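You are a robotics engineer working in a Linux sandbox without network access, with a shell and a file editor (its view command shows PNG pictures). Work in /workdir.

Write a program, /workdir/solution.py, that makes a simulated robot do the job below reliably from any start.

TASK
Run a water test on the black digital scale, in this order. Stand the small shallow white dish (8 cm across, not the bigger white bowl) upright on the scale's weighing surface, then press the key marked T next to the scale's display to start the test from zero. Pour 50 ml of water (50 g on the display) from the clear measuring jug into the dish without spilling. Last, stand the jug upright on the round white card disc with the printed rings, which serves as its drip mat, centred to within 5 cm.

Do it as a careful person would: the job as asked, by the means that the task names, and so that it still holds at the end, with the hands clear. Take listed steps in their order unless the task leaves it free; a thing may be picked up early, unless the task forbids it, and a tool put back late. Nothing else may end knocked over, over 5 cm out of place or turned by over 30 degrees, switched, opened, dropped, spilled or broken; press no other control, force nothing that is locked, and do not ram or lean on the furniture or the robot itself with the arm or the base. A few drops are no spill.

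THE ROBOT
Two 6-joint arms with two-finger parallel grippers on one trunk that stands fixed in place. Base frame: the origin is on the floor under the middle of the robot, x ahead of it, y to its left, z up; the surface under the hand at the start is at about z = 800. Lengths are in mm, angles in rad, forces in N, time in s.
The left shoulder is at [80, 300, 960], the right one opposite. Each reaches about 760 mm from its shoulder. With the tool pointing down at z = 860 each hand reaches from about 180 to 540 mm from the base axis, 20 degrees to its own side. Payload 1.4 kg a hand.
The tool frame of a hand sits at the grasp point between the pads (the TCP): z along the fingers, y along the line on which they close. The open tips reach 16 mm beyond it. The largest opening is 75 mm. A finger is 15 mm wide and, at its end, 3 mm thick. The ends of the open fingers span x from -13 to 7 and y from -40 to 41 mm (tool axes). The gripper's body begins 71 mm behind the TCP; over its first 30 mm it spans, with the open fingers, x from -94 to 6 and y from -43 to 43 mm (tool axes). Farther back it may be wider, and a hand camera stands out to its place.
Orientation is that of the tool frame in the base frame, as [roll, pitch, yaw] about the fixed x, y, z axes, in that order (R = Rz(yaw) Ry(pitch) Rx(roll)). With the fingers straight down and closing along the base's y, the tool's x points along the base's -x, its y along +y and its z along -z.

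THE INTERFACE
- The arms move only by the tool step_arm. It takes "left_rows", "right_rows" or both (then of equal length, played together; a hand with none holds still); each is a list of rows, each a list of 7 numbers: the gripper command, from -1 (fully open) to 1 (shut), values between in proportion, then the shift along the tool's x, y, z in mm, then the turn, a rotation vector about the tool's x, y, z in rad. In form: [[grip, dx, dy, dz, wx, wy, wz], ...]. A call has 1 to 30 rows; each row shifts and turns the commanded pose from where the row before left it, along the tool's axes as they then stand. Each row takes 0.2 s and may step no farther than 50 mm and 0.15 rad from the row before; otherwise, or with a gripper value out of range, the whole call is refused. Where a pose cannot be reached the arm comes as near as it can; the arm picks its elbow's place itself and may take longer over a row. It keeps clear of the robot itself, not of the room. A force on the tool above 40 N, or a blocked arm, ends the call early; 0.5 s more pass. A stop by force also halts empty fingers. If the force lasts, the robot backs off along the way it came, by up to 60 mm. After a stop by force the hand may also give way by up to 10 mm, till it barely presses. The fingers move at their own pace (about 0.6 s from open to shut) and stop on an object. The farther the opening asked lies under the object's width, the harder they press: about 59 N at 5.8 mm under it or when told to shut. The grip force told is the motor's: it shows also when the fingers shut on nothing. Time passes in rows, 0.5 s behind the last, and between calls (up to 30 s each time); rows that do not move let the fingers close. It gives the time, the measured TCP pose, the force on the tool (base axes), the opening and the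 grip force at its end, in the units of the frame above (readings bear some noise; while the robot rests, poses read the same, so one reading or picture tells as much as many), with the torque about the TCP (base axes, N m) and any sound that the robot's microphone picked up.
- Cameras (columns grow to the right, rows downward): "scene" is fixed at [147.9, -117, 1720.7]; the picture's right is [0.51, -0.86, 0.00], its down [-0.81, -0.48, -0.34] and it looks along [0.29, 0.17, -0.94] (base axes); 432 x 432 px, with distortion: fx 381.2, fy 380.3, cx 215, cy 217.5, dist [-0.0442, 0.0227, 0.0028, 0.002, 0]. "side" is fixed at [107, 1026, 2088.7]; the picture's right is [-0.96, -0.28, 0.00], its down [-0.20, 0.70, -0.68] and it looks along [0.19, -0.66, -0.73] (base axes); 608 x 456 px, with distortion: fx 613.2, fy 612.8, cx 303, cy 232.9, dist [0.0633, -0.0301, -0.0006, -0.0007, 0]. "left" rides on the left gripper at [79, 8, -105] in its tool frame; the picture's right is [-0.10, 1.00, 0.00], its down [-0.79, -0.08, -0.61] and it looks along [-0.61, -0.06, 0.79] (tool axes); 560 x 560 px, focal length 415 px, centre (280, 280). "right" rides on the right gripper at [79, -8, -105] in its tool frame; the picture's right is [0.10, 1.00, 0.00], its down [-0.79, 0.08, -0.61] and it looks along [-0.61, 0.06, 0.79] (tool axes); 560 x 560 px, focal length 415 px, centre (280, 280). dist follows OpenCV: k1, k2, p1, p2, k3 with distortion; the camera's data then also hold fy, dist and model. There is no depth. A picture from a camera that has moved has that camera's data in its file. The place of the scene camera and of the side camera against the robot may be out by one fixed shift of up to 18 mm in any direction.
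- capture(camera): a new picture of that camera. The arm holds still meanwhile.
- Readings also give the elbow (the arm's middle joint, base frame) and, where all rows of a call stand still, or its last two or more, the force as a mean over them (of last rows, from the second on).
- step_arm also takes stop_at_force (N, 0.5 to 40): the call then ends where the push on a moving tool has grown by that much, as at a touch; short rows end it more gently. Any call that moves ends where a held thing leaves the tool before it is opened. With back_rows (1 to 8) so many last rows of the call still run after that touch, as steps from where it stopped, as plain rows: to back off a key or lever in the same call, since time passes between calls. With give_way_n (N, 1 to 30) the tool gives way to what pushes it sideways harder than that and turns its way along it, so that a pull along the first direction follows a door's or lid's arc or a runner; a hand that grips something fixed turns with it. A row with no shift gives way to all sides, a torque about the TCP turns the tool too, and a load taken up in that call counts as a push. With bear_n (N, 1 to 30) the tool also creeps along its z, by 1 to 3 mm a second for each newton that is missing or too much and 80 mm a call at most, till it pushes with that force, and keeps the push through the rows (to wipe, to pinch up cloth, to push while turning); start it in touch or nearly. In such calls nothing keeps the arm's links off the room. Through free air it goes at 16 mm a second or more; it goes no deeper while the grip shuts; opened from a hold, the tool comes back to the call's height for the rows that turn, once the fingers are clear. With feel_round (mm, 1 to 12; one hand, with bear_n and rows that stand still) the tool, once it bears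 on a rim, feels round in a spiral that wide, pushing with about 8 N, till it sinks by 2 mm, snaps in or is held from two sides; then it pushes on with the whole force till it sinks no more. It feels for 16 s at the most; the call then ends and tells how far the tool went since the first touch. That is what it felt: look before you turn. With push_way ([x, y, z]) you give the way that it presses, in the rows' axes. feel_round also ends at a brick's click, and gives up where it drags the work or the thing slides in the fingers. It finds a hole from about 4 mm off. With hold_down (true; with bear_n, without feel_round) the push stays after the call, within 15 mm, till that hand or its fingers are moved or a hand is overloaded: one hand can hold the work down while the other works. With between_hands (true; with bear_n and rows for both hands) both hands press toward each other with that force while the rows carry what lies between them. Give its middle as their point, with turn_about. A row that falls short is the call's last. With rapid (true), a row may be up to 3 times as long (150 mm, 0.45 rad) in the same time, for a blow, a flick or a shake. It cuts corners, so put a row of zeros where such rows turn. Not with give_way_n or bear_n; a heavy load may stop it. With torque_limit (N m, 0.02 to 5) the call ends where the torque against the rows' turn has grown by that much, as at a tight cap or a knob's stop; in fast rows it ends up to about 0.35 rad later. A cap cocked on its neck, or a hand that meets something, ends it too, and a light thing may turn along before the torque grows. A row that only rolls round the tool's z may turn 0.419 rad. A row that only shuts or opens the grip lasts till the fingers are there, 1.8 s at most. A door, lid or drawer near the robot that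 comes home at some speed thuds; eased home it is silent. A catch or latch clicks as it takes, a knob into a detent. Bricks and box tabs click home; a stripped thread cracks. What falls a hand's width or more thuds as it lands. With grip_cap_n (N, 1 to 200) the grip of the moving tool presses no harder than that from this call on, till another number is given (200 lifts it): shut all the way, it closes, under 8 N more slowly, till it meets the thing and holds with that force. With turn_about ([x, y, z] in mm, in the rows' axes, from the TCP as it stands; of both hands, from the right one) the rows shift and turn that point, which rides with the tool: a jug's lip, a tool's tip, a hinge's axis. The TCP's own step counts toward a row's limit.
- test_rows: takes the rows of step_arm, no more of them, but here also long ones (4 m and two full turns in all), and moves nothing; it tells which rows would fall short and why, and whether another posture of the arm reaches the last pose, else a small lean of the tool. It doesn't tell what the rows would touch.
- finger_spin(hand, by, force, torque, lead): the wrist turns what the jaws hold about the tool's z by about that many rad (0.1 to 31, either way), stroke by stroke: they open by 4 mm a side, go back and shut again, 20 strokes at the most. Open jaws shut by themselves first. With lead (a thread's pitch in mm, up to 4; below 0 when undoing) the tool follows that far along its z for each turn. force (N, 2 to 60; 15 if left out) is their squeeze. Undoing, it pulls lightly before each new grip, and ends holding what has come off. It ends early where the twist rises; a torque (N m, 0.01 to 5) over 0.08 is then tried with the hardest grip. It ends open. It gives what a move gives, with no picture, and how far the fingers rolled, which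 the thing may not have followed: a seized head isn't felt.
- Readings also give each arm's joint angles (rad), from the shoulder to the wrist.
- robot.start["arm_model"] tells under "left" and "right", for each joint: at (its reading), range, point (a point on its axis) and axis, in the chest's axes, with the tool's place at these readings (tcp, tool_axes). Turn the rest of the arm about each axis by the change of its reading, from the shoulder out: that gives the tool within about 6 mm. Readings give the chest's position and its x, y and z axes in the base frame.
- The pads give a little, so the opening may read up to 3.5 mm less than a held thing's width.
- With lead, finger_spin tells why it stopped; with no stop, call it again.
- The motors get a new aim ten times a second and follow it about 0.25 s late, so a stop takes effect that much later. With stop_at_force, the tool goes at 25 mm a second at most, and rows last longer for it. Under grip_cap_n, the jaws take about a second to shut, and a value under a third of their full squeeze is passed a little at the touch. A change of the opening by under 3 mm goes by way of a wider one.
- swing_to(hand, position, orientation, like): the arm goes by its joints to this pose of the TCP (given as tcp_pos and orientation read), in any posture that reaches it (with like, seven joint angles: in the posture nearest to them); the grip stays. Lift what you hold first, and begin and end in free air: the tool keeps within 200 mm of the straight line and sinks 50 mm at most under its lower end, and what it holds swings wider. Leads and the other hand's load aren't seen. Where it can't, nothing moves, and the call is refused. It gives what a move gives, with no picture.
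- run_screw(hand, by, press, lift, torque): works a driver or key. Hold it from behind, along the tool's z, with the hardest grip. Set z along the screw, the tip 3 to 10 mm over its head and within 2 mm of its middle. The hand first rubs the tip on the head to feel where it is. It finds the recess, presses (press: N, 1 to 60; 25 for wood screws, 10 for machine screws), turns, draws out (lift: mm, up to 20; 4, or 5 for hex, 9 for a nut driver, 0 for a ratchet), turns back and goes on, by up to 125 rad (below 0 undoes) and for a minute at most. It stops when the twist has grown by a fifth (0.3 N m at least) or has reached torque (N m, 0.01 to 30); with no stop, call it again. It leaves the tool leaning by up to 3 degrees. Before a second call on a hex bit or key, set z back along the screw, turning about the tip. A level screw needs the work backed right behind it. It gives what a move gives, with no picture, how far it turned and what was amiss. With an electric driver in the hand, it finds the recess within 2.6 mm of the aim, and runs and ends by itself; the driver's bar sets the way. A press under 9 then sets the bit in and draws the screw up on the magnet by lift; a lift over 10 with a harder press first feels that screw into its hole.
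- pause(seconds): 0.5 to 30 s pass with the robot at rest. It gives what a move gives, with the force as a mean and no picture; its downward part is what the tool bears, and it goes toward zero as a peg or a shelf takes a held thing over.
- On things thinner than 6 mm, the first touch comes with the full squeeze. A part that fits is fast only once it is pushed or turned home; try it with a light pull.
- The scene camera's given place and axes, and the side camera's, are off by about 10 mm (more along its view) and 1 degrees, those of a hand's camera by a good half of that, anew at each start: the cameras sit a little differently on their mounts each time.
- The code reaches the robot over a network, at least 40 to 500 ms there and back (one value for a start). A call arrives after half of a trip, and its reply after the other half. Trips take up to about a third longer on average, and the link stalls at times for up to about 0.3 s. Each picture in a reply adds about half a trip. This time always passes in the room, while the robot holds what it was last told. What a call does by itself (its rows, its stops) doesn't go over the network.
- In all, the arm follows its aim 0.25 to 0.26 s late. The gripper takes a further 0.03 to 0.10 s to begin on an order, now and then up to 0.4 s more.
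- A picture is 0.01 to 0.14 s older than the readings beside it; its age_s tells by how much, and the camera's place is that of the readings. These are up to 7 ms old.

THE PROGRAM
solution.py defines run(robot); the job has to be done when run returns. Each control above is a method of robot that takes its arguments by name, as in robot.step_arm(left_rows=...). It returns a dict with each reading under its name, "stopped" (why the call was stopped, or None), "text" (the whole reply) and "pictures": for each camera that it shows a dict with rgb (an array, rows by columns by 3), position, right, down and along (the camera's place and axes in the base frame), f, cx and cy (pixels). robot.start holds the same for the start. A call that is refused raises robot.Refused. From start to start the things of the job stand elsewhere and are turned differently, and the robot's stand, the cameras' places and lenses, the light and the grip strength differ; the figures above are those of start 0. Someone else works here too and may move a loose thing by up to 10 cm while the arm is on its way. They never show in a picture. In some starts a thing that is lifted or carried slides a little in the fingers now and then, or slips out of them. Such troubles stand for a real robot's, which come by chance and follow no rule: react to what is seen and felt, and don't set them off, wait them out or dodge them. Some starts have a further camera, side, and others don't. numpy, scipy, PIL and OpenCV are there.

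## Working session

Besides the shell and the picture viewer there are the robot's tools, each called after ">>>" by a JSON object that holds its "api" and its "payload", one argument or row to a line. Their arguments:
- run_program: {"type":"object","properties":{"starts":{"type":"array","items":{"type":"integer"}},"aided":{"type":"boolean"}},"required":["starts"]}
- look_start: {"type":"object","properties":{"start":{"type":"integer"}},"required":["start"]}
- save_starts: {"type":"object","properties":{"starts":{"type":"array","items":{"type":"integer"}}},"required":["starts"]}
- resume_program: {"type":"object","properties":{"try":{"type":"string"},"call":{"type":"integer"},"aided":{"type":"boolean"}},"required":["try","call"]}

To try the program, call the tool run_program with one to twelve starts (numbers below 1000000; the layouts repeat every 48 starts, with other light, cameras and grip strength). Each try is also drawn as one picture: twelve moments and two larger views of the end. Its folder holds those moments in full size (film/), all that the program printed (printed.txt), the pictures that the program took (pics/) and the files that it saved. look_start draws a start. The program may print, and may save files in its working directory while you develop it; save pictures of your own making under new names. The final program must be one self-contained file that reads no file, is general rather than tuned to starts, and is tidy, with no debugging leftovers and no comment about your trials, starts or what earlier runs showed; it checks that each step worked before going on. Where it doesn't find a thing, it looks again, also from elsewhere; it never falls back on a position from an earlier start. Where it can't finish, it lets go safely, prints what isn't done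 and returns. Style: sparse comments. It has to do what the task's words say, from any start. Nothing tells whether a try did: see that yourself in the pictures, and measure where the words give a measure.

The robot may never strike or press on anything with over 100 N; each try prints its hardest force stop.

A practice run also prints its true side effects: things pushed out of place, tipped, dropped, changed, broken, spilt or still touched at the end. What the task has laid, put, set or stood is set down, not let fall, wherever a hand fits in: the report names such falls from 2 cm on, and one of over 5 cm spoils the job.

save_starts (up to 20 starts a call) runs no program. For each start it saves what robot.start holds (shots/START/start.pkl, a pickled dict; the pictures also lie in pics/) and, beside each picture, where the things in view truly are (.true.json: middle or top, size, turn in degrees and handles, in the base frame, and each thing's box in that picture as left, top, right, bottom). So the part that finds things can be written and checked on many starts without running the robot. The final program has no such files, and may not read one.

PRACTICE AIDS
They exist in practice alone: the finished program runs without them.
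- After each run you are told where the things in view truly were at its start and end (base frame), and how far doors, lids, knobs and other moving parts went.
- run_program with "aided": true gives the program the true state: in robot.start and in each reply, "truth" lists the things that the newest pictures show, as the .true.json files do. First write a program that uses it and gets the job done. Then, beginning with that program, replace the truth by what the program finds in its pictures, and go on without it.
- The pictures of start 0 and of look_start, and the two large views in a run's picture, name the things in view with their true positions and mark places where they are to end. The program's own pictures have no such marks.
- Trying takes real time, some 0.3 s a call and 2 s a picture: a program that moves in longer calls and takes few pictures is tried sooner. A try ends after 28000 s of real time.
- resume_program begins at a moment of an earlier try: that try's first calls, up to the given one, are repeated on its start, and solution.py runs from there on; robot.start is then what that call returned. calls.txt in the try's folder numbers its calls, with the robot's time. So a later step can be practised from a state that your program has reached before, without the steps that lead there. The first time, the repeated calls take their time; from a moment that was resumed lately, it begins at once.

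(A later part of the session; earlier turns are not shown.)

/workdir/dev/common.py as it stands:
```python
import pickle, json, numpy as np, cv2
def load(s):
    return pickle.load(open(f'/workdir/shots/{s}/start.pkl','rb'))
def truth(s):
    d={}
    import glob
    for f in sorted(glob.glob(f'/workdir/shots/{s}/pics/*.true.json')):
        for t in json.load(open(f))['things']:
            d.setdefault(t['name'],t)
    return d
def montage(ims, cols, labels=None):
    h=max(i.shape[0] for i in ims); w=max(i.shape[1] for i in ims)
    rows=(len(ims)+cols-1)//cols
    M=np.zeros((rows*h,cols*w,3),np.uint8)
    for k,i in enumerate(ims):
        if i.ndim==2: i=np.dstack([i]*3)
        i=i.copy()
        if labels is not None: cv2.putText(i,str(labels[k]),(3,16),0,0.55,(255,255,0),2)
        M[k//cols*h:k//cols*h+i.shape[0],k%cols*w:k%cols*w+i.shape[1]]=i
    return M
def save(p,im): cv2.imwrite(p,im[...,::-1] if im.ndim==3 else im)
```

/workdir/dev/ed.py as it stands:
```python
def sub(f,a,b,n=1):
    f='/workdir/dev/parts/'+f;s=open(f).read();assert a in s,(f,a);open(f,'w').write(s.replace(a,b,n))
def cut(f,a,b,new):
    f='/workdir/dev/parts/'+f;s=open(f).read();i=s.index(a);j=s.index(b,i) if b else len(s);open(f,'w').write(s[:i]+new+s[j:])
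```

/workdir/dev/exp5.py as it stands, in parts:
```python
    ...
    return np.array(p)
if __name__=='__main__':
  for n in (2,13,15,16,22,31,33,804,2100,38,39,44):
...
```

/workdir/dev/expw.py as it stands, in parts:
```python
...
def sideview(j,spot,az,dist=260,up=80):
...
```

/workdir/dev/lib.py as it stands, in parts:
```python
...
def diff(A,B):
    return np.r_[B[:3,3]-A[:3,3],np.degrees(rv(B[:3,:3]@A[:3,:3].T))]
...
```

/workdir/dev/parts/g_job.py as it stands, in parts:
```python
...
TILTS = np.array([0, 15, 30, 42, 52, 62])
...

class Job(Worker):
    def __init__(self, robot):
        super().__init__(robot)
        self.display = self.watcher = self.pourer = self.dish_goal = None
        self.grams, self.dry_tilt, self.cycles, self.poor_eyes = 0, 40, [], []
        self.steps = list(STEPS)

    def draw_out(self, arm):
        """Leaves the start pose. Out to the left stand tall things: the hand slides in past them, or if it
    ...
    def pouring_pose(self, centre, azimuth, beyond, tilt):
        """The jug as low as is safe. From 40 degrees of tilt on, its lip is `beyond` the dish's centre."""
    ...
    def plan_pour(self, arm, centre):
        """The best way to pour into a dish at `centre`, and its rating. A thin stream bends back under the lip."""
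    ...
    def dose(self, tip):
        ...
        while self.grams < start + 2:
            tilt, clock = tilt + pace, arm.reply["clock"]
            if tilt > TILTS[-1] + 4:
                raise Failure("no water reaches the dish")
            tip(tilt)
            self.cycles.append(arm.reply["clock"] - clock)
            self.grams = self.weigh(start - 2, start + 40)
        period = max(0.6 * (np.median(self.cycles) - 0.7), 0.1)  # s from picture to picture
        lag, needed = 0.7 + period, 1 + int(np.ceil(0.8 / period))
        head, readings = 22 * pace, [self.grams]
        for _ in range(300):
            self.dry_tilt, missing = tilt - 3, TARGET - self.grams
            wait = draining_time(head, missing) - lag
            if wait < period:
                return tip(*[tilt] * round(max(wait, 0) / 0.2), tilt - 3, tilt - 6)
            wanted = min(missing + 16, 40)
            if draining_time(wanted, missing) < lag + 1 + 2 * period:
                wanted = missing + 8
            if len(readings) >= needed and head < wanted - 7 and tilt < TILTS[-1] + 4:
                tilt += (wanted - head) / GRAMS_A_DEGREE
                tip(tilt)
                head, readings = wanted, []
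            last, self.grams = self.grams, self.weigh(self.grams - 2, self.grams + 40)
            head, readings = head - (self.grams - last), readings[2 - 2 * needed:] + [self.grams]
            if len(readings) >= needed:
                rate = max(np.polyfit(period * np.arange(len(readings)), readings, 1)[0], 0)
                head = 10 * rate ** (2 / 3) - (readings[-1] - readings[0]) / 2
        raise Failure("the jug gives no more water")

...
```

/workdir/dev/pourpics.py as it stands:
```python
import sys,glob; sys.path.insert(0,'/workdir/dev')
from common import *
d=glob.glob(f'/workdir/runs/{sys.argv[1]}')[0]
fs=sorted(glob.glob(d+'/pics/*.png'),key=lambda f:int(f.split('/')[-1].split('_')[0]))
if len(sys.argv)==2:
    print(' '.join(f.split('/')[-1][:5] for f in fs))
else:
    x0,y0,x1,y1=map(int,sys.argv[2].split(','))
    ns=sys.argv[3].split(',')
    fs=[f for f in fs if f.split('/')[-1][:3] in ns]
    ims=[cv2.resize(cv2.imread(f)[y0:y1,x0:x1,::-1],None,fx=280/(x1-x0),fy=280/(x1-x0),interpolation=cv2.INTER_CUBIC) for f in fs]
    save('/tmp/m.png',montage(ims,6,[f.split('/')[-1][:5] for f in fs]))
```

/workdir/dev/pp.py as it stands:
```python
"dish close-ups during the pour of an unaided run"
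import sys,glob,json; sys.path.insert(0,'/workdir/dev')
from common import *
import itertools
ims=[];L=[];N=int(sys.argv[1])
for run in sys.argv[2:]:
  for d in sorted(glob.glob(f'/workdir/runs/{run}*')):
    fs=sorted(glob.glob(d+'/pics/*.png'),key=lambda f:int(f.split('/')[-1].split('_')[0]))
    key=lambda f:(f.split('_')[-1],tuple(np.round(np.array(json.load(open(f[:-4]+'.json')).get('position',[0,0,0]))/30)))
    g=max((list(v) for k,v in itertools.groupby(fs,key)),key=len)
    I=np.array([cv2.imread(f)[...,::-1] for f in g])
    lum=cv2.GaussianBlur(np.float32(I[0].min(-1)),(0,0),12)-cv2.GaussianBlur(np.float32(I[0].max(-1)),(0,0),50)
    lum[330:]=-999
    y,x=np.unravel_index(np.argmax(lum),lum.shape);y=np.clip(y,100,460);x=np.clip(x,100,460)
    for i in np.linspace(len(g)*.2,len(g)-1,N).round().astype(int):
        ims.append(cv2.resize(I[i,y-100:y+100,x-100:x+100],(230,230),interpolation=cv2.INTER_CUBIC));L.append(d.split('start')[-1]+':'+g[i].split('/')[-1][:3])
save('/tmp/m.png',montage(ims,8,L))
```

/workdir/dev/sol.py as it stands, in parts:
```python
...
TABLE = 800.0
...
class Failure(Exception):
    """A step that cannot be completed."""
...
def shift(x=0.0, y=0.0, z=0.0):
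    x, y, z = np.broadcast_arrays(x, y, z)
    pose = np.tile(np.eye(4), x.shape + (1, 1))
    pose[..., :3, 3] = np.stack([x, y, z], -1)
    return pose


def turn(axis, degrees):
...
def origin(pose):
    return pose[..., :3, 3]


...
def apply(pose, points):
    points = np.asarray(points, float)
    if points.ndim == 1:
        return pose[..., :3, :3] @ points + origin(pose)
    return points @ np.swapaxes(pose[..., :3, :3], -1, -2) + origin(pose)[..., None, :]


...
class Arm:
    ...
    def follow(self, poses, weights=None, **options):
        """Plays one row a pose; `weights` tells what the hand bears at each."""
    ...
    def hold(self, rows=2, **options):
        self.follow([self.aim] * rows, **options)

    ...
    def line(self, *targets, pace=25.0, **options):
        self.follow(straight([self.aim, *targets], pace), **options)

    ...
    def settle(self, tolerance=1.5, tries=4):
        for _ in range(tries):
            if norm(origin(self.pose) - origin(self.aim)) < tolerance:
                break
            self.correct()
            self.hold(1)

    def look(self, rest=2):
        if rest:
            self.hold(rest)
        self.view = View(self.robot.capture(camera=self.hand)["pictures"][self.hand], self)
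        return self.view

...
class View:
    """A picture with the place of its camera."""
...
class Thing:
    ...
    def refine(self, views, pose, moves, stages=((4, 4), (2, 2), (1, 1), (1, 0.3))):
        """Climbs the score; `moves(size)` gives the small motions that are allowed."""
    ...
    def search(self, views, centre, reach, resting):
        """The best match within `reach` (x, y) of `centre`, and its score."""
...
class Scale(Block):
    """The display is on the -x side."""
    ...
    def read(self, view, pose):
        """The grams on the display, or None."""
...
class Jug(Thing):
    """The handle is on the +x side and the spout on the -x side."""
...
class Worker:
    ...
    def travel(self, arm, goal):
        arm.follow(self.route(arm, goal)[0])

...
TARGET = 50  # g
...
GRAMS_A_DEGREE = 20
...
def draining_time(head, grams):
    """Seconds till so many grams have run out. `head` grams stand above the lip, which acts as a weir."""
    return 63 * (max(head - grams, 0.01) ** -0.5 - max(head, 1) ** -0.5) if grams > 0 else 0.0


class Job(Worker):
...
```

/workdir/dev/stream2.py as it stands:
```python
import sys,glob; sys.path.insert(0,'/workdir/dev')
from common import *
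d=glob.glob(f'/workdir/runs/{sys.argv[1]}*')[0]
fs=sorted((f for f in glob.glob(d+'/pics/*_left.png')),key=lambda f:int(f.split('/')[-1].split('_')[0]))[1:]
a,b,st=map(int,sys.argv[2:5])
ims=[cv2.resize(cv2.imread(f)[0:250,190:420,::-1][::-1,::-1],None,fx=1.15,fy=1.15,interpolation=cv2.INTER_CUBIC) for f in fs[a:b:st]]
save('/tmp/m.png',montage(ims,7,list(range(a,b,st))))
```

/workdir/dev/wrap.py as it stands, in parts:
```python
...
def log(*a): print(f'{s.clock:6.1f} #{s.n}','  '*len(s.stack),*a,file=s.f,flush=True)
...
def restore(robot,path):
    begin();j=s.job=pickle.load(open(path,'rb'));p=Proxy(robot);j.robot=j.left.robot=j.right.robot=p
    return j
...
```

View /tmp/m.png

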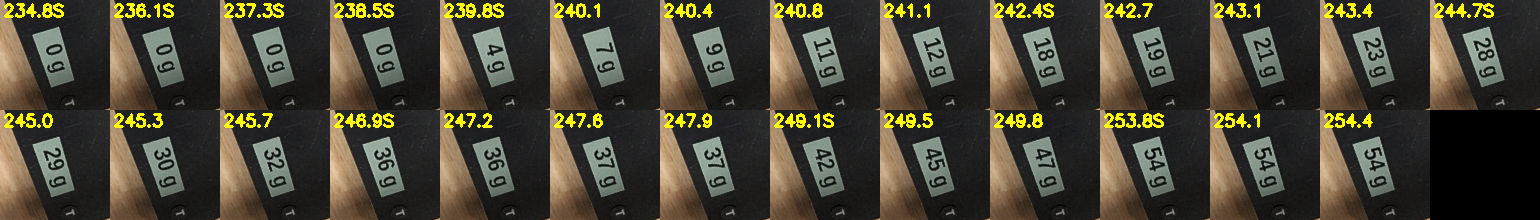

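```bash
cd /workdir && python3 dev/pourpics.py 072_start6240 | cut -c 200-900; python3 - <<'E'
s=open('dev/pp.py').read()
s=s.replace("I[i,y-100:y+100,x-100:x+100],(230,230)","I[i,max(y-130,0):max(y-130,0)+260,max(x-150,0):max(x-150,0)+260],(230,230)")
open('dev/pp.py','w').write(s)
E
python3 dev/pp.py 32 072_start6240
```

```text
24_l 125_l 126_l 131_r 134_r 139_l 140_l 142_l 144_l 147_l 149_l 155_l 157_l 162_l 163_l 166_l 168_l 170_l 172_l 174_l 176_l 178_l 180_l 182_l 185_l 187_l 189_l 191_l 192_l 193_l 194_l 195_l 196_l 197_l 198_l 200_l 201_l 202_l 203_l 204_l 205_l 207_l 208_l 209_l 210_l 211_l 212_l 213_l 214_l 215_l 216_l 217_l 218_l 219_l 220_l 221_l 222_l 223_l 224_l 225_l 226_l 227_l 228_l 229_l 231_l 232_l 233_l 234_l 237_l 238_l 239_l 248_r 251_r 256_l 257_l 258_l 259_l
```

View /tmp/m.png

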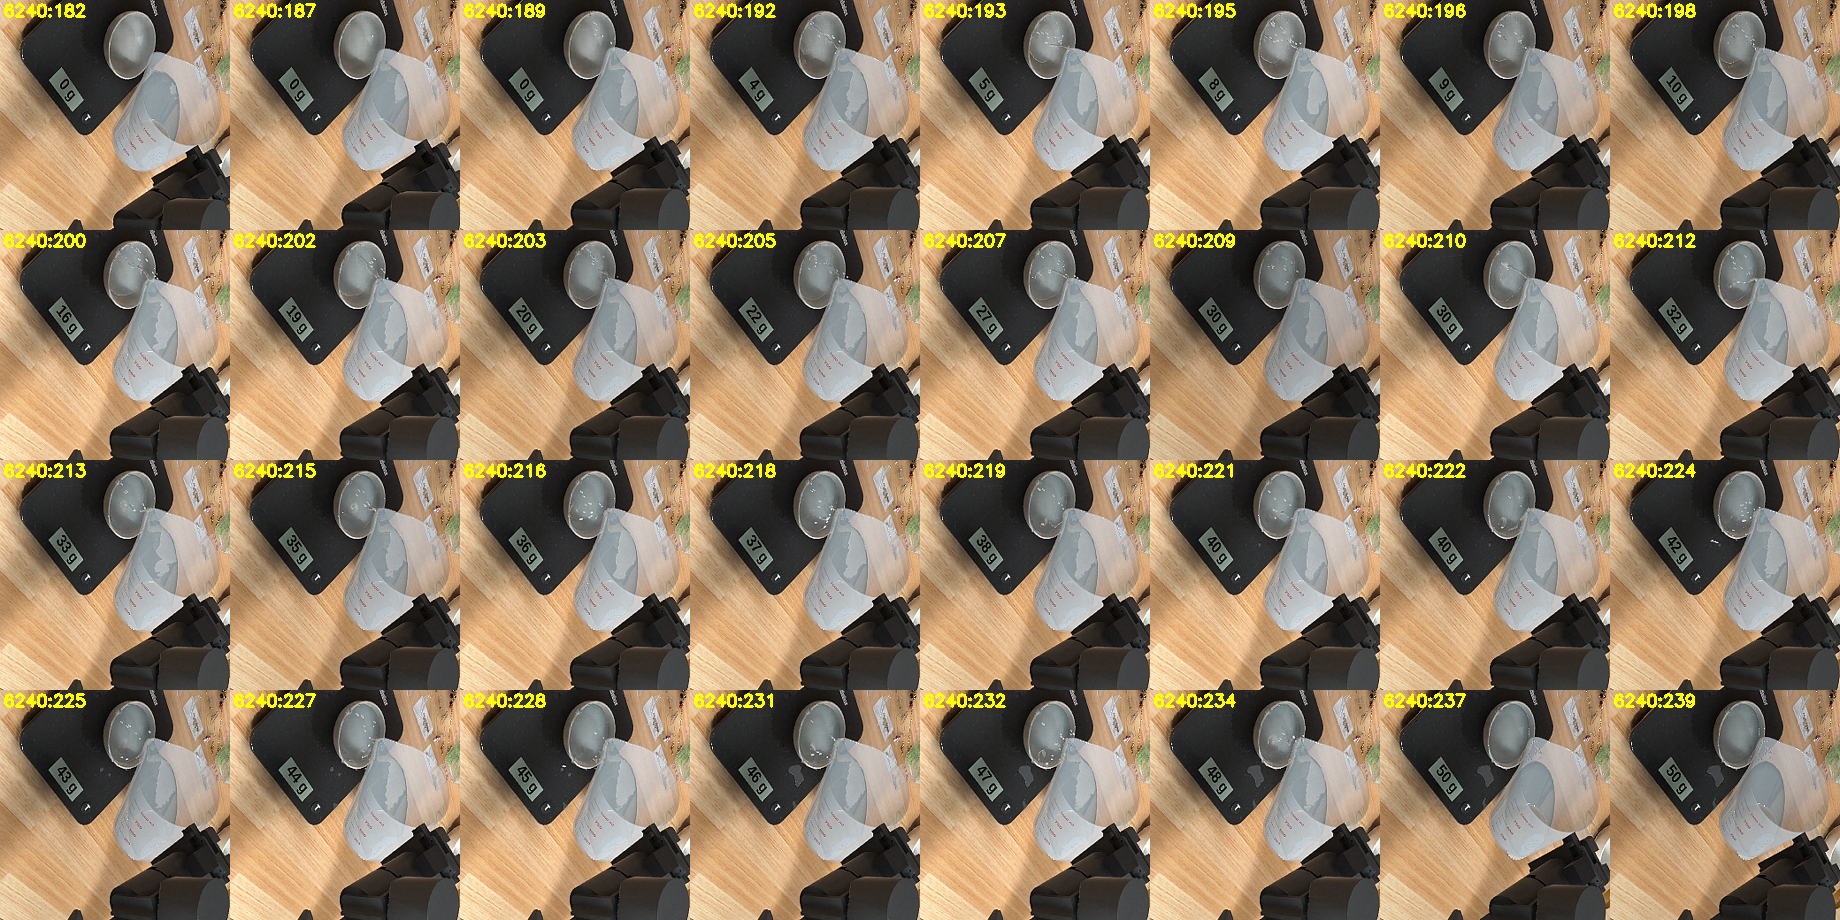

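```bash
cd /workdir/dev && cat > seqs.py <<'E'
"(time, grams, after a step) during the pours of unaided runs"
import sys,glob,json,itertools,pickle; sys.path.insert(0,'/workdir/dev')
from common import *
import sol
from sol import *
out={}
class V:
    def __init__(s,f):
        j=json.load(open(f[:-4]+'.json'));j['rgb']=cv2.imread(f)[...,::-1].copy();s.j=j
for d in sorted(sum((glob.glob(f'/workdir/runs/{r}*') for r in sys.argv[1:]),[])):
    fs=sorted(glob.glob(d+'/pics/*.png'),key=lambda f:int(f.split('/')[-1].split('_')[0]))
    calls=[l.split() for l in open(d+'/calls.txt')]
    caps=[(float(c[1]),calls[i-1][3][0]=='s') for i,c in enumerate(calls) if c[3].startswith('capture')]
    T=dict(zip(fs[len(fs)-len(caps):],caps))
    key=lambda f:(f.split('_')[-1],tuple(np.round(np.array(json.load(open(f[:-4]+'.json')).get('position',[0,0,0]))/30)))
    g=max((list(v) for k,v in itertools.groupby(fs,key)),key=len)
    n=int(d.split('start')[-1]);c=truth(n%48)['kitchen scale pan']['top'];sc=Scale()
    v=View(V(g[3]).j)
    pose,score=sc.search([v],(c[0]-18,c[1]),(40,40),lambda t,x,y,yaw:shift(x,y,TABLE)@turn(Z,yaw))
    seq=[]
    for f in g:
        v=View(V(f).j);pose=sc.refine([v],pose,sc.slides,[(.7,.3)])[0];seq.append((T[f][0],sc.read(v,pose),T[f][1]))
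    out[n]=seq;k=next((i for i,s in enumerate(seq) if s[1]),1)-1
    print(n,' '.join(f"{'|' if s else ''}{g}" for t,g,s in seq[k:]),'dt',round(np.median(np.diff([s[0] for s in seq[k:]])),2),'T',round(seq[-4][0]-seq[k][0],1),flush=True)
pickle.dump(out,open('/tmp/seqs.pkl','wb'))
E
sed -n 1,60p parts/c_view.py
```

```text
# ---------------------------------------------------------------- pictures

FINGERTIPS = np.array([[4.0, 40.0, TIP], [4.0, -40.0, TIP]])


def sample(image, pixels):
    """Image values at pixel places of any shape; 0 outside."""
    flat = pixels.reshape(-1, 2).astype(np.float32)
    padded = np.resize(flat, (-(-len(flat) // 512), 512, 2))
    values = cv2.remap(image, padded, None, cv2.INTER_LINEAR)
    return values.reshape(-1, *image.shape[2:])[:len(flat)].reshape(*pixels.shape[:-1], *image.shape[2:])


def sheet(pose, half_x, half_y, step):
    """Points of a flat patch, laid out as a picture with x up and y to the left."""
    xs, ys = (np.arange(half - step / 2, -half, -step) for half in (half_x, half_y))
    return apply(pose, grid(xs, ys, [0]).T).reshape(len(xs), len(ys), 3)


def finger_mask(mount, gap, project, shape):
    """1 where the hand's own fingers do not hide the picture."""
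    mask = np.ones(shape, np.uint8)
    for part in hand_parts(gap):
        pixels = project(apply(inv(mount), part))
        cv2.fillConvexPoly(mask, cv2.convexHull(pixels.astype(np.int32)), 0)
    return cv2.erode(mask, np.ones((25, 25), np.uint8), borderValue=1)


class View:
    """A picture with the place of its camera."""

    def __init__(self, picture, arm=None):
        self.rgb, self.arm = np.asarray(picture["rgb"], np.float32), arm
        self.focal = np.array([picture["f"], picture.get("fy", picture["f"])])
        self.centre = np.array([picture["cx"], picture["cy"]])
        self.distortion = picture.get("dist")
        self.given = camera_pose(*(picture[name] for name in ("position", "right", "down", "along")))
        self.free = np.ones(self.rgb.shape[:2], np.uint8)
        if arm:
            self.joints = arm.joints - arm.offset
            self.free = finger_mask(arm.mount, arm.gap, self.lens, self.free.shape)
        self.slopes = {}

    @property
    def camera(self):
        if not self.arm:
            return self.given
        return forward(self.arm.shoulder, self.joints + self.arm.offset) @ self.arm.mount

    def lens(self, local):
        flat = local[..., :2] / np.maximum(local[..., 2:], 1.0)
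        if self.distortion is not None:
            k1, k2, p1, p2, k3 = self.distortion
            x, y = flat[..., :1], flat[..., 1:]
            r = np.minimum(x * x + y * y, 1.0)
            flat = flat * (1 + r * (k1 + r * (k2 + r * k3))) + np.concatenate(
                [2 * p1 * x * y + p2 * (r + 2 * x * x), 2 * p2 * x * y + p1 * (r + 2 * y * y)], -1)
        return np.clip(flat * self.focal + self.centre, -5000, 5000)
```

```bash
cd /workdir/dev && sed -n 60,190p parts/c_view.py; python3 seqs.py 069 070 071 072 073 2>&1 | tail -22
```

```text
    def project(self, points):
        return self.lens(apply(inv(self.camera), points))

    def colours(self, points):
        """Colours at points in the room, and whether the picture shows them."""
        pixels = self.project(points)
        return sample(self.rgb, pixels), sample(self.free, pixels) > 0

    def slope(self, mix, blur):
        """Gradient of a mix of the log colours, squashed so that any clear edge is near 1."""
        if (mix, blur) not in self.slopes:
            image = np.log(cv2.GaussianBlur(self.rgb, (0, 0), blur) + 12) @ np.float32(mix)
            slope = np.dstack(np.gradient(image)[::-1]) * np.float32(2.5 * blur)
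            self.slopes[mix, blur] = slope / (norm(slope, axis=-1, keepdims=True) + np.float32(0.08))
        return self.slopes[mix, blur]


def wooden(colours):
    red, green, blue = np.moveaxis(colours, -1, 0)
    return (red > 1.22 * blue) & (red > green) & (green > blue) & (red > 50)


def bare_wood(view, points):
    """Which points of a sheet show the bench's own colour in this view."""
    colours, shown = view.colours(points)
    if view.arm:
        shown &= norm(points - origin(view.camera), axis=-1) < 700
    typical = shown & wooden(colours)
    if not typical.any():
        return typical
    logs = np.log(cv2.GaussianBlur(colours, (0, 0), 0.7) + 8)
    red, green, blue = np.moveaxis(logs - np.median(logs[typical], axis=0), -1, 0)
    return shown & (np.abs(red - blue - 0.04) < 0.22) & (np.abs(red + blue - 2 * green) < 0.12) & (red > -0.8)


def fingertip_pixels(views):
    """Where the tips of the open fingers show; they are what stays dark in all the pictures."""
    image = np.percentile([view.rgb.mean(-1) for view in views], 75, axis=0)
    dark = (image < 0.55 * np.median(image[:180])).astype(np.uint8)
    labels = cv2.connectedComponents(cv2.morphologyEx(dark, cv2.MORPH_OPEN, np.ones((3, 3), np.uint8))[:330])[1]
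    tips = []
    for pad in apply(inv(nominal_mount(views[0].arm.hand)), FINGERTIPS * [1, 1.1, -0.6]):
        column, row = views[0].lens(pad).astype(int)
        window = labels[row - 15:row + 15, column - 25:column + 25]
        rows, columns = np.nonzero(labels == np.bincount(window[window > 0], minlength=1).argmax())
        tips.append((columns[rows < rows.min() + 6].mean(), rows.min()))
    return np.array(tips)


class Calibration:
    """Finds the joint offsets and camera mounts that make the bench's grain agree in all views."""

    AREA = sheet(shift(550, 0, TABLE), 320, 520, 1.0)
    SPREAD = np.tile([0.5, 0.3, 0.4, 2.5, 2.5, 2.5, 4, 4, 8, 0.4, 0.4, 0.4, 1.5, 1.5, 1.5], 2)

    def __init__(self, arms, views):
        self.arms, self.values = arms, np.zeros(30)
        self.views, self.features, self.links = [], [], []
        self.tips = {hand: fingertip_pixels([view for view in views if view.arm is arms[hand]]) for hand in arms}
        for view in views:
            self.add(view)
        if len(self.links) < 60:
            raise Failure("the hand cameras see too little of the bench")

    def add(self, view):
        colours, shown = view.colours(self.AREA)
        near = norm(self.AREA - origin(view.camera), axis=-1) < 620
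        mask = cv2.erode((shown & near & wooden(colours)).astype(np.uint8), np.ones((11, 11), np.uint8))
        grain = np.log(colours.mean(-1) + 5)
        grain = np.clip(128 + 900 * (grain - cv2.GaussianBlur(grain, (0, 0), 8)), 0, 255)
        keys, codes = cv2.SIFT_create(contrastThreshold=0.008).detectAndCompute(grain.astype(np.uint8), mask)
        if len(keys) < 30:
            return
        points = sample(self.AREA, np.array([key.pt for key in keys]))
        rays = apply(inv(view.camera), points)
        rays /= rays[:, 2:]
        for index, (other_points, other_rays, other_codes) in enumerate(self.features):
            pairs = np.array([(m.queryIdx, m.trainIdx) for m, second in
                              cv2.BFMatcher().knnMatch(codes, other_codes, k=2)
                              if m.distance < 0.8 * second.distance], int).reshape(-1, 2)
            pairs = pairs[norm(points[pairs[:, 0]] - other_points[pairs[:, 1]], axis=1) < 110]
            if len(pairs) < 14:
                continue
            agree = cv2.findHomography(points[pairs[:, 0], :2], other_points[pairs[:, 1], :2], cv2.RANSAC, 1.2)[1]
            pairs = pairs[np.flatnonzero(agree)]
            if len(pairs) >= 14:
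                pairs = pairs[np.linspace(0, len(pairs) - 1, min(len(pairs), 30)).astype(int)]
                self.links += [(len(self.views), index, *rays[a], *other_rays[b]) for a, b in pairs]
        self.views.append(view)
        self.features.append((points, rays, codes))

    def fit(self):
        links = np.array(self.links)
        ends = [(links[:, 0].astype(int), links[:, 2:5]), (links[:, 1].astype(int), links[:, 5:8])]
        joints = np.array([view.joints for view in self.views])
        is_left = np.array([view.arm.hand == "left" for view in self.views])[:, None, None]

        def geometries(values):
            return [true_geometry(hand, part) for hand, part in zip(SIDE, values.reshape(2, -1))]

        def misses(values):
            cameras = np.where(is_left, *(forward(shoulder, joints + offset) @ mount
                                          for shoulder, offset, mount in geometries(values)))
            result = []
            for (a, ray), (b, other_ray) in (ends, ends[::-1]):
                way = np.einsum("nij,nj->ni", cameras[a, :3, :3], ray)
                point = origin(cameras[a]) + way * ((TABLE - cameras[a, 2, 3]) / way[:, 2])[:, None]
                local = np.einsum("nji,nj->ni", cameras[b, :3, :3], point - origin(cameras[b]))
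                result.append((local[:, :2] / local[:, 2:] - other_ray[:, :2]) * self.views[0].focal)
            return np.vstack(result)

        def residuals(values, weight):
            tips = [self.views[0].lens(apply(inv(mount), FINGERTIPS)) - self.tips[hand]
                    for hand, (_, _, mount) in zip(SIDE, geometries(values))]
            return np.r_[(misses(values) * weight).ravel(), 2 * np.arcsinh(np.ravel(tips) / 2), values / self.SPREAD]

        for reach in (30, 10, 3, 1.5, 1.5):
            weight = 0.2 / np.hypot(1, norm(misses(self.values), axis=1, keepdims=True) / reach)
            self.values = least_squares(residuals, self.values, args=(weight,), x_scale=self.SPREAD, max_nfev=4).x
        for hand, part in zip(SIDE, self.values.reshape(2, -1)):
            self.arms[hand].adopt(part)
        if np.median(norm(misses(self.values), axis=1)) > 3:
            raise Failure("the hand cameras' pictures do not agree")

5005 |0 |6 7 8 8 10 10 10 11 |15 16 17 18 19 19 20 21 21 |26 27 28 28 29 30 30 31 31 |34 35 36 36 37 37 37 37 |40 41 42 42 43 44 44 45 45 46 46 47 |50 50 50 dt 0.1 T 9.4
5024 |0 |4 6 8 |17 21 24 |34 36 38 40 41 43 44 44 45 45 46 46 47 47 48 48 49 |50 50 50 dt 0.6 T 15.9
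5031 |0 |2 3 4 |8 10 13 |22 27 30 34 36 39 41 43 44 45 46 47 47 48 48 49 |50 50 50 dt 0.6 T 16.1
5065 |0 |3 8 9 12 13 |20 21 23 24 |32 35 37 39 42 43 45 |50 50 50 dt 0.3 T 8.3
5103 |0 |11 12 13 15 |21 23 25 26 |34 36 38 39 41 42 43 44 45 46 47 |51 51 51 dt 0.3 T 8.6
5142 |0 |10 11 12 13 13 14 15 16 |21 23 23 24 25 26 27 27 28 29 30 30 31 32 32 33 33 34 34 35 36 36 37 37 38 38 39 39 40 40 41 41 42 42 43 43 43 43 44 44 45 45 45 46 46 46 47 47 47 47 48 48 48 48 49 |50 50 50 dt 0.1 T 10.3
5187 |0 |9 10 12 13 14 |20 21 22 22 24 |30 33 35 37 39 40 42 44 |49 49 49 dt 0.3 T 7.3
5236 |0 |7 8 9 11 12 13 14 15 17 18 18 19 20 21 22 22 23 24 |28 29 30 31 31 32 32 33 33 34 34 35 35 35 |38 39 39 40 40 40 41 41 42 42 43 43 44 44 45 45 46 46 46 47 47 47 48 |50 50 50 dt 0.1 T 9.2
5281 |0 |3 6 9 11 |18 20 21 |28 30 33 35 37 39 41 43 44 46 |50 50 50 dt 0.4 T 9.7
5330 |0 |3 8 11 |17 18 20 |28 34 38 43 |50 50 50 dt 0.7 T 9.7
5399 |0 |7 10 11 14 15 17 18 19 |25 26 28 29 31 32 33 34 35 35 |38 39 40 41 41 42 42 43 44 44 45 46 46 47 47 48 |50 50 50 dt 0.3 T 11.8
5446 |0 |2 5 8 |14 17 19 |26 28 30 |38 42 45 |51 51 51 dt 0.6 T 10.5
6240 |0 |2 4 5 7 8 9 10 10 |16 17 19 20 21 22 |27 28 30 30 32 32 33 34 35 36 36 37 38 39 40 40 41 42 43 43 44 45 45 46 47 47 48 |50 50 50 dt 0.2 T 11.1
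6293 |0 |10 11 11 13 14 |20 22 24 26 28 30 31 33 35 36 38 39 40 41 42 44 45 46 47 |51 51 51 dt 0.2 T 7.3
6343 |0 |9 12 12 13 15 16 16 |23 24 26 28 29 31 32 33 34 35 35 36 37 38 38 39 40 40 41 41 42 42 43 43 44 44 45 45 46 46 47 47 47 48 |50 50 50 dt 0.2 T 8.4
6392 |0 |4 7 9 11 12 |18 19 21 23 |28 29 30 32 |36 36 37 37 |42 45 47 |54 54 54 dt 0.3 T 11.3
6441 |0 |3 7 9 |16 19 21 |28 30 32 |38 42 45 |50 50 50 dt 0.5 T 10.0
6490 |0 |2 3 4 5 6 |10 12 12 14 15 |19 21 23 24 25 |28 30 31 32 33 34 35 36 36 |40 41 42 43 44 44 46 46 47 48 |50 50 50 dt 0.3 T 14.3
6539 |0 |4 7 8 10 11 13 |18 19 21 21 23 |27 27 28 29 30 |34 36 38 39 40 42 43 44 45 47 |50 50 50 dt 0.3 T 9.8
6588 |0 |6 9 11 13 13 15 16 17 18 19 |25 26 27 28 29 30 |34 35 36 36 37 38 38 39 40 41 41 42 42 43 43 44 44 44 45 45 45 46 46 46 46 46 47 47 47 47 47 48 48 48 48 48 49 49 49 |50 50 50 dt 0.2 T 11.3
```

```bash
cd /workdir/dev && cat > simdose.py <<'E'
"toy check of the dosing logic"
import sol,numpy as np,sys,math
from sol import *
def trial(seed,dose):
    r=np.random.default_rng(seed);trip=r.uniform(.04,.5)+.02;onset=r.uniform(51,55);k=r.uniform(.8,1.2);gpd=r.uniform(17,23)
    class S: t=0;tilt=38;goal=38;g=0;cmd=[];hist=[0.];slow=0;peak=0;w=0;v=0
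    def adv(dt):
        end=S.t+dt
        while S.t<end:
            S.t+=.02
            while S.cmd and S.cmd[0][0]<=S.t-.15: S.goal=S.cmd.pop(0)[1]
            d=(S.goal-S.tilt)*.2;S.tilt+=d
            S.w+=d*6;S.v+=(-270*S.w-2*S.v)*.02;S.w+=S.v*.02
            h=gpd*(S.tilt-onset)-S.g+S.w;q=max(k*(h/10)**1.5,.8) if h>0 else 0;S.g+=q*.02;S.hist.append(S.g);S.slow+=.02*q*(q<3.8)*(.4+S.g/80);S.peak=max(S.peak,q)
    def half(): adv(trip/2*(1+r.exponential(.2))+(r.random()<.03)*r.uniform(0,.3))
    class A:
        reply={'clock':0};last=0;off=0
    def tip(*t):
        half()
        for x in t:
            if x!=A.last: A.off=r.normal(0,.17)*(2.2 if r.random()<.1 else 1);A.last=x
            S.cmd.append((S.t+.1,x+A.off));adv(.2)
        adv(.5);A.reply={'clock':S.t};half()
    class J(sol.Job):
        def __init__(j): j.pourer=A;j.grams,j.dry_tilt,j.cycles=0,40,[]
        def weigh(j,*a):
            half();g=round(S.hist[max(len(S.hist)-1-int((.3+r.uniform(.01,.14))/.02),0)]+r.normal(0,.25));half();half() if r.random()<.6 else 0;adv(.03);return max(g,0)
    j=J();n=0
    for _ in range(3):
        if j.grams<48: dose(j,tip);adv(2);j.grams=j.weigh();n+=1
    return trip,j.grams,n,S.slow,S.peak
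def report(dose,N=1500,tag=''):
    R=np.array([trial(s,dose) for s in range(N)])
    for lo,hi in((0,.2),(.2,.35),(.35,.6)):
        a=R[(R[:,0]>lo)&(R[:,0]<=hi)];print(tag,lo,np.percentile(a[:,1],[5,50,95,99,100]),'>53',(a[:,1]>53).mean().round(3),'topups',(a[:,2]>1).mean().round(2),'slow g',np.percentile(a[:,3],[50,95]).round(1),a[:,3].mean().round(1),'peak',np.percentile(a[:,4],[50,95]).round(1))
def variant(cap=48,end=24,margin=10,look=.5,step=7,prior=.043,early=0,span=.8):
    def dose(self,tip):
        arm, tilt, start = self.pourer, self.dry_tilt, self.grams
        pace = 1.0 if start < 25 else 0.5
        tip(tilt - 2, tilt - 1, tilt)
        while self.grams < start + 2:
            tilt, clock = tilt + pace, arm.reply["clock"]
            tip(tilt)
            self.cycles.append(arm.reply["clock"] - clock)
            self.grams = self.weigh(start - 2, start + 40)
        period = max(0.6 * (np.median(self.cycles) - 0.7), 0.1)
        lag, needed = 0.7 + period+early, 1 + int(np.ceil(span / period))
        head, readings = 22 * pace, [self.grams];guess=head+self.grams
        for _ in range(300):
            self.dry_tilt, missing = tilt - 3, TARGET - self.grams
            wait = draining_time(head, missing) - lag
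            if wait < period:
                return tip(*[tilt] * round(max(wait, 0) / 0.2), tilt - 3, tilt - 6)
            wanted = min(missing + end, cap)
            while wanted > missing + 8 and draining_time(wanted + margin, missing) < lag + 1 + max(period,look): wanted -= 1
            if len(readings) >= needed and head < wanted - step:
                tilt += (wanted - head) / GRAMS_A_DEGREE
                tip(tilt)
                guess, readings = wanted + self.grams, []
            self.grams = self.weigh(self.grams - 2, self.grams + 40)
            head, readings = guess - self.grams, readings[2 - 2 * needed:] + [self.grams]
            if len(readings) >= 2:
                times=period * np.arange(len(readings));spread=len(times)*np.var(times)
                rate = max(np.polyfit(times, readings, 1)[0], 0)
                head += (10 * rate ** (2 / 3) - (readings[-1] - readings[0]) / 2-head)*spread/(spread+prior)
    return dose
if __name__=='__main__':
    for a in sys.argv[1:]:
        report(sol.Job.dose if a=='now' else eval(f'variant({a})'),tag=a)
E
time (python3 simdose.py now "" "margin=5" > /tmp/a.txt & python3 simdose.py "end=30,margin=5" "cap=55,end=28,margin=8" "cap=55,end=28,margin=3" >/tmp/b.txt; wait); cat /tmp/a.txt /tmp/b.txt
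```

```text
now 0 [49. 50. 52. 53. 58.] >53 0.009 topups 0.0 slow g [ 9.1 16. ] 9.1 peak [ 8.7 12.3]
now 0.2 [48.35 50.   53.   55.   59.  ] >53 0.025 topups 0.01 slow g [11.7 18.2] 11.3 peak [ 8.3 11.3]
now 0.35 [48. 50. 53. 55. 58.] >53 0.043 topups 0.01 slow g [14.  22.1] 13.9 peak [ 8.4 12. ]
 0 [49. 50. 51. 53. 56.] >53 0.009 topups 0.02 slow g [ 4.6 12.4] 5.6 peak [10.6 14.4]
 0.2 [48.35 50.   52.   54.   56.  ] >53 0.014 topups 0.03 slow g [ 6.6 15.1] 7.4 peak [10.2 13.8]
 0.35 [48. 50. 53. 56. 59.] >53 0.027 topups 0.04 slow g [10.1 18.9] 10.3 peak [10.2 14.6]
margin=5 0 [48. 50. 52. 55. 58.] >53 0.013 topups 0.03 slow g [ 3.4 11.1] 4.5 peak [10.7 14.5]
margin=5 0.2 [48.   50.   53.   55.13 57.  ] >53 0.041 topups 0.03 slow g [ 5.2 13.7] 6.2 peak [10.2 13.8]
margin=5 0.35 [48. 50. 54. 57. 60.] >53 0.064 topups 0.06 slow g [ 7.9 15.9] 8.5 peak [10.3 14.8]
end=30,margin=5 0 [48. 50. 52. 55. 58.] >53 0.015 topups 0.02 slow g [ 3.3 10.9] 4.3 peak [10.7 14.5]
end=30,margin=5 0.2 [48.   50.   53.   55.13 57.  ] >53 0.041 topups 0.03 slow g [ 5.  13.5] 6.2 peak [10.2 13.8]
end=30,margin=5 0.35 [48. 50. 54. 57. 60.] >53 0.064 topups 0.06 slow g [ 7.9 15.9] 8.5 peak [10.3 14.8]
cap=55,end=28,margin=8 0 [48. 50. 52. 54. 60.] >53 0.013 topups 0.04 slow g [2.8 9.7] 3.5 peak [12.6 17. ]
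cap=55,end=28,margin=8 0.2 [48. 50. 53. 55. 57.] >53 0.033 topups 0.05 slow g [ 4.3 12. ] 5.5 peak [12.1 16.3]
cap=55,end=28,margin=8 0.35 [48.   50.   54.   56.42 61.  ] >53 0.07 topups 0.03 slow g [ 7.5 15.8] 8.2 peak [12.2 16.9]
cap=55,end=28,margin=3 0 [48. 50. 53. 54. 60.] >53 0.024 topups 0.04 slow g [2.5 7.9] 2.9 peak [12.7 17. ]
cap=55,end=28,margin=3 0.2 [48.   50.   54.   56.13 59.  ] >53 0.072 topups 0.05 slow g [ 3.7 10. ] 4.4 peak [12.2 16.3]
cap=55,end=28,margin=3 0.35 [48.   51.   55.   57.42 60.  ] >53 0.129 topups 0.04 slow g [ 5. 14.] 6.4 peak [12.3 16.9]
real	0m23.757s
user	0m44.489s
sys	0m0.255s
```

```bash
cd /workdir/dev && time (python3 simdose.py "cap=55,end=24,margin=12" "cap=55,end=24,margin=14,early=.1" "cap=52,end=24,margin=12,early=.1" "cap=52,end=24,margin=12,span=.6" "cap=52,end=24,margin=12,step=5" > /tmp/a.txt & python3 simdose.py "cap=52,end=24,margin=12,step=10" "cap=52,end=24,margin=12,prior=.02" "cap=52,end=24,margin=12,prior=.1" "cap=52,end=24,margin=16,look=0" "cap=52,end=24,margin=12" >/tmp/b.txt; wait); cat /tmp/a.txt /tmp/b.txt
```

```text
cap=55,end=24,margin=12 0 [48.6 50.  52.  53.  58. ] >53 0.009 topups 0.03 slow g [ 3.1 10.6] 4.3 peak [12.5 17. ]
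cap=55,end=24,margin=12 0.2 [48. 50. 52. 54. 61.] >53 0.016 topups 0.04 slow g [ 5.9 14.1] 6.8 peak [12.  16.2]
cap=55,end=24,margin=12 0.35 [48.   50.   53.   54.42 59.  ] >53 0.025 topups 0.03 slow g [10.1 17.3] 10.0 peak [12.  16.9]
cap=55,end=24,margin=14,early=.1 0 [48.   50.   51.   52.48 54.  ] >53 0.004 topups 0.04 slow g [ 3.5 11.8] 4.8 peak [12.5 16.9]
cap=55,end=24,margin=14,early=.1 0.2 [48. 50. 52. 53. 59.] >53 0.008 topups 0.04 slow g [ 7.6 15.9] 7.9 peak [11.8 16.2]
cap=55,end=24,margin=14,early=.1 0.35 [48. 50. 52. 55. 57.] >53 0.016 topups 0.05 slow g [11.3 18.2] 11.0 peak [11.9 16.9]
cap=52,end=24,margin=12,early=.1 0 [48.   50.   51.   52.48 56.  ] >53 0.009 topups 0.03 slow g [ 3.6 12.3] 5.0 peak [11.7 15.7]
cap=52,end=24,margin=12,early=.1 0.2 [48.   50.   52.   53.13 57.  ] >53 0.01 topups 0.05 slow g [ 7.  14.6] 7.4 peak [11.1 15.1]
cap=52,end=24,margin=12,early=.1 0.35 [48. 50. 53. 56. 59.] >53 0.027 topups 0.05 slow g [10.9 18.6] 10.8 peak [11.2 15.6]
cap=52,end=24,margin=12,span=.6 0 [48.   50.   51.   52.48 56.  ] >53 0.004 topups 0.02 slow g [ 3.2 11.4] 4.5 peak [11.5 15.1]
cap=52,end=24,margin=12,span=.6 0.2 [48.   50.   52.   54.13 57.  ] >53 0.014 topups 0.03 slow g [ 6.3 14.6] 7.0 peak [11.1 15.3]
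cap=52,end=24,margin=12,span=.6 0.35 [48.   50.   53.   56.42 58.  ] >53 0.043 topups 0.03 slow g [ 8.6 17.7] 9.1 peak [11.5 16.3]
cap=52,end=24,margin=12,step=5 0 [48.   50.   52.   54.48 56.  ] >53 0.013 topups 0.02 slow g [ 3.3 11.7] 4.5 peak [11.7 15.7]
cap=52,end=24,margin=12,step=5 0.2 [48.   50.   52.   54.13 57.  ] >53 0.014 topups 0.04 slow g [ 6.1 14.1] 6.9 peak [11.1 15.1]
cap=52,end=24,margin=12,step=5 0.35 [48. 50. 53. 55. 58.] >53 0.038 topups 0.03 slow g [10.1 18.4] 10.1 peak [11.2 15.7]
cap=52,end=24,margin=12,step=10 0 [49. 50. 52. 53. 56.] >53 0.009 topups 0.02 slow g [ 4.1 12.6] 5.3 peak [11.7 15.7]
cap=52,end=24,margin=12,step=10 0.2 [48. 50. 52. 54. 57.] >53 0.012 topups 0.03 slow g [ 7.8 16.2] 7.9 peak [11.1 15.1]
cap=52,end=24,margin=12,step=10 0.35 [48.   50.   53.   54.42 58.  ] >53 0.03 topups 0.03 slow g [11.3 19.3] 11.2 peak [11.2 15.7]
cap=52,end=24,margin=12,prior=.02 0 [48.   50.   52.   53.48 57.  ] >53 0.011 topups 0.03 slow g [ 3.5 12.4] 4.8 peak [11.6 15.8]
cap=52,end=24,margin=12,prior=.02 0.2 [48. 50. 52. 54. 57.] >53 0.016 topups 0.06 slow g [ 6.9 14.6] 7.3 peak [11.1 15.1]
cap=52,end=24,margin=12,prior=.02 0.35 [48. 50. 53. 55. 59.] >53 0.034 topups 0.03 slow g [10.7 18.6] 10.5 peak [11.2 15.9]
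cap=52,end=24,margin=12,prior=.1 0 [48.   50.   52.   52.48 55.  ] >53 0.004 topups 0.01 slow g [ 3.4 11.7] 4.6 peak [11.8 15.7]
cap=52,end=24,margin=12,prior=.1 0.2 [48. 50. 52. 54. 57.] >53 0.012 topups 0.02 slow g [ 6.6 14.6] 7.2 peak [11.2 15.1]
cap=52,end=24,margin=12,prior=.1 0.35 [48.   50.   52.1  55.42 59.  ] >53 0.023 topups 0.02 slow g [10.6 18.7] 10.6 peak [11.1 15.4]
cap=52,end=24,margin=16,look=0 0 [48.   50.   52.   52.48 55.  ] >53 0.009 topups 0.02 slow g [ 3.8 12.7] 5.2 peak [11.7 15.7]
cap=52,end=24,margin=16,look=0 0.2 [49.   50.   51.   53.13 57.  ] >53 0.01 topups 0.02 slow g [ 8.6 16.9] 8.8 peak [11.  15.1]
cap=52,end=24,margin=16,look=0 0.35 [48. 50. 52. 54. 57.] >53 0.02 topups 0.02 slow g [13.  19.9] 12.5 peak [11.  15.5]
cap=52,end=24,margin=12 0 [48.   50.   52.   54.48 56.  ] >53 0.013 topups 0.02 slow g [ 3.4 12.2] 4.8 peak [11.7 15.7]
cap=52,end=24,margin=12 0.2 [48. 50. 52. 54. 57.] >53 0.012 topups 0.04 slow g [ 6.6 14.4] 7.2 peak [11.1 15.1]
cap=52,end=24,margin=12 0.35 [48.   50.   53.   55.42 58.  ] >53 0.039 topups 0.03 slow g [10.5 18.6] 10.5 peak [11.2 15.7]
real	0m38.292s
user	1m15.208s
sys	0m0.203s
```

```bash
cd /workdir/dev && python3 - <<'E'
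from ed import *
cut('g_job.py','''        lag, needed = 0.7 + period''','''        raise Failure("the jug gives no more water")''','''        lag, needed = 0.7 + period, 1 + int(np.ceil(0.8 / period))
        drained, readings = self.grams + 22 * pace, [self.grams]  # what this tilt would pour in the end
        for _ in range(300):
            self.dry_tilt, missing = tilt - 3, TARGET - self.grams
            head = likely_head(drained - self.grams, readings, period)
            wait = draining_time(head, missing) - lag
            if wait < period:
                return tip(*[tilt] * round(max(wait, 0) / 0.2), tilt - 3, tilt - 6)
            wanted = min(missing + 24, 50)
            while wanted > missing + 8 and draining_time(wanted + 12, missing) < lag + 1 + max(period, 0.5):
                wanted -= 1
            if len(readings) >= needed and head < wanted - 7 and tilt < TILTS[-1] + 4:
                tilt += (wanted - head) / GRAMS_A_DEGREE
                tip(tilt)
                drained, readings = self.grams + wanted, []
            self.grams = self.weigh(self.grams - 2, self.grams + 40)
            readings = readings[2 - 2 * needed:] + [self.grams]
''')
sub('g_job.py','''class Job(Worker):''','''def likely_head(guess, readings, period):
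    """Corrects a guess of the head by the flow, the more so the longer the readings span."""
    if len(readings) < 2:
        return guess
    times = period * np.arange(len(readings))
    rate, spread = max(np.polyfit(times, readings, 1)[0], 0), len(times) * np.var(times)
    measured = 10 * rate ** (2 / 3) - (readings[-1] - readings[0]) / 2
    return guess + (measured - guess) * spread / (spread + 0.1)


class Job(Worker):''')
E
sh build.sh; python3 simdose.py now; cat >> expw.py <<'E'
def film3(snap,plan,dz=0):
    def run(robot):
        j=W.restore(robot,snap);arm=j.pourer;j.poor_eyes=[]
        way=j.plan_pour(arm,origin(j.dish.pose))[0]
        def tip(*t): arm.follow([shift(z=dz)@j.pouring_pose(*way,x)@arm.grip for x in t])
        p,d=sideview(j,origin(j.dish.pose),way[1]);W.log('side',d);j.travel(j.watcher,p)
        arm.line(*[shift(z=dz)@j.pouring_pose(*way,x)@arm.grip for x in (42,49)],pace=4);arm.settle(1,3)
        W.log('lip',apply(arm.pose@inv(arm.grip),Jug.LIP),'dish',origin(j.dish.pose),way)
        for tilts,per,dt in plan:
            tip(*tilts)
            for _ in range(per): j.watcher.look(0);time.sleep(dt)
        arm.hold(5);j.watcher.look(0)
        W.end()
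    return run
E
cd ..; cat > solution.py <<'E'
import sys; sys.path.insert(0,'/workdir/dev')
import expw,numpy as np
run=expw.film3('/workdir/runs/061_start902/snap163.pkl',[([50,51,52,52.6],2,.1),([55.6],10,.08),([52,49,45,40,36],2,.1)],dz=13)
E
```

```text
now 0 [48.   50.   51.4  52.48 56.  ] >53 0.007 topups 0.0 slow g [ 4.3 12.1] 5.2 peak [11.2 14.9]
now 0.2 [49. 50. 52. 53. 56.] >53 0.008 topups 0.01 slow g [ 7.4 15. ] 7.6 peak [10.7 14.3]
now 0.35 [48. 50. 52. 55. 58.] >53 0.018 topups 0.02 slow g [10.9 19.6] 11.0 peak [10.6 14.6]
```

>>> {"api": "resume_program", "payload": {
  "try": "061_start902",
  "call": 163,
  "aided": true
}}

```text
start 902: the program ran to its end; ended at 285 s after 24 calls; force stops 0; side effects: jug is still touched; picture: runs/074_start902/film.png
truly, at the start (base frame, mm): dip dish middle [527.0, 301.0, 815.0], turned 173.0 degrees; kitchen scale pan top [658.0, 90.0, 818.0], turned -90.0 degrees; kitchen scale tare button middle [554.0, 35.0, 819.0], slid to -0.0 (shut 0.0, open 2.0); measuring jug middle [521.0, -178.0, 872.0], turned 56.0 degrees; braiding disc middle [723.0, -172.0, 801.0], turned 89.0 degrees; spray bottle middle [405.0, 575.0, 935.0], turned -180.0 degrees; spray bottle trigger middle [442.0, 575.0, 1025.0], turned to -0.0 degrees (shut 0.0, open 20.0); sponge middle [515.0, 575.0, 816.0]; steel bench block middle [645.0, -520.0, 810.0], turned -85.0 degrees; silver bangle middle [645.0, 480.0, 804.0], turned -90.0 degrees; gift box lid middle [645.0, 305.0, 824.0], turned -86.0 degrees
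truly, at the end (base frame, mm): dip dish middle [646.0, 87.0, 833.0], turned 131.0 degrees; kitchen scale pan top [658.0, 90.0, 818.0], turned -90.0 degrees; kitchen scale tare button middle [554.0, 35.0, 819.0], slid to -0.0 (shut 0.0, open 2.0); measuring jug middle [613.0, -9.0, 940.0], turned -107.0 degrees; braiding disc middle [723.0, -172.0, 801.0], turned 89.0 degrees; kitchen scale middle [640.0, 90.0, 809.0], turned -90.0 degrees; gift box lid middle [645.0, 305.0, 824.0], turned -86.0 degrees; gift box middle [645.0, 305.0, 815.0], turned -86.0 degrees; crimp bead packet middle [795.0, -96.0, 802.0], turned -90.0 degrees; crimp tube packet middle [803.0, -18.0, 804.0], turned -90.0 degrees; drop earring middle [820.0, -70.0, 806.0], turned -90.0 degrees; tweezers middle [812.0, 107.0, 803.0], turned -90.0 degrees; eye pin bag middle [818.0, -158.0, 801.0], turned -90.0 degrees; tweezer leg middle [823.0, 109.0, 803.0], turned to -0.0 degrees (shut 0.0, open 8.0); toggle bar middle [831.0, -101.0, 802.0], turned -90.0 degrees; copper wire reel middle [740.0, 335.0, 810.0], turned -90.0 degrees
truly, parts that move: kitchen scale tare button slides from 0 (shut) to 2 (open) mm: -0 at the start, -0 to -0 on the way, -0 at the end; spray bottle trigger turns from 0 (shut) to 20 (open) degrees: -0 at the start, -0 to -0 on the way, -0 at the end; dark bracelet last link turns from 0 (shut) to 100 (open) degrees: -0 at the start, -0 to -0 on the way, -0 at the end; eye pin bag zip turns from 0 (shut) to 80 (open) degrees: -0 at the start, -0 to -0 on the way, -0 at the end; tweezer leg turns from 0 (shut) to 8 (open) degrees: -0 at the start, -0 to -0 on the way, -0 at the end
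```

```bash
cd /workdir && cp dev/sol.py solution.py; tail -22 runs/074_start902/calls.txt | awk '{printf "%s%s ",$2,substr($4,1,1)}'; sed -i 's/\[0:250,190:420,::-1\]/[0:300,190:420,::-1]/' dev/stream2.py; python3 dev/stream2.py 074 1 15 1
```

```text
275.9s 276.6s 277.4s 278.7s 278.8c 279.0c 279.9s 279.9c 280.1c 280.2c 280.4c 280.6c 280.8c 280.9c 281.1c 281.3c 281.5c 283.3s 283.4c 283.6c 285.3s 285.3c 
```

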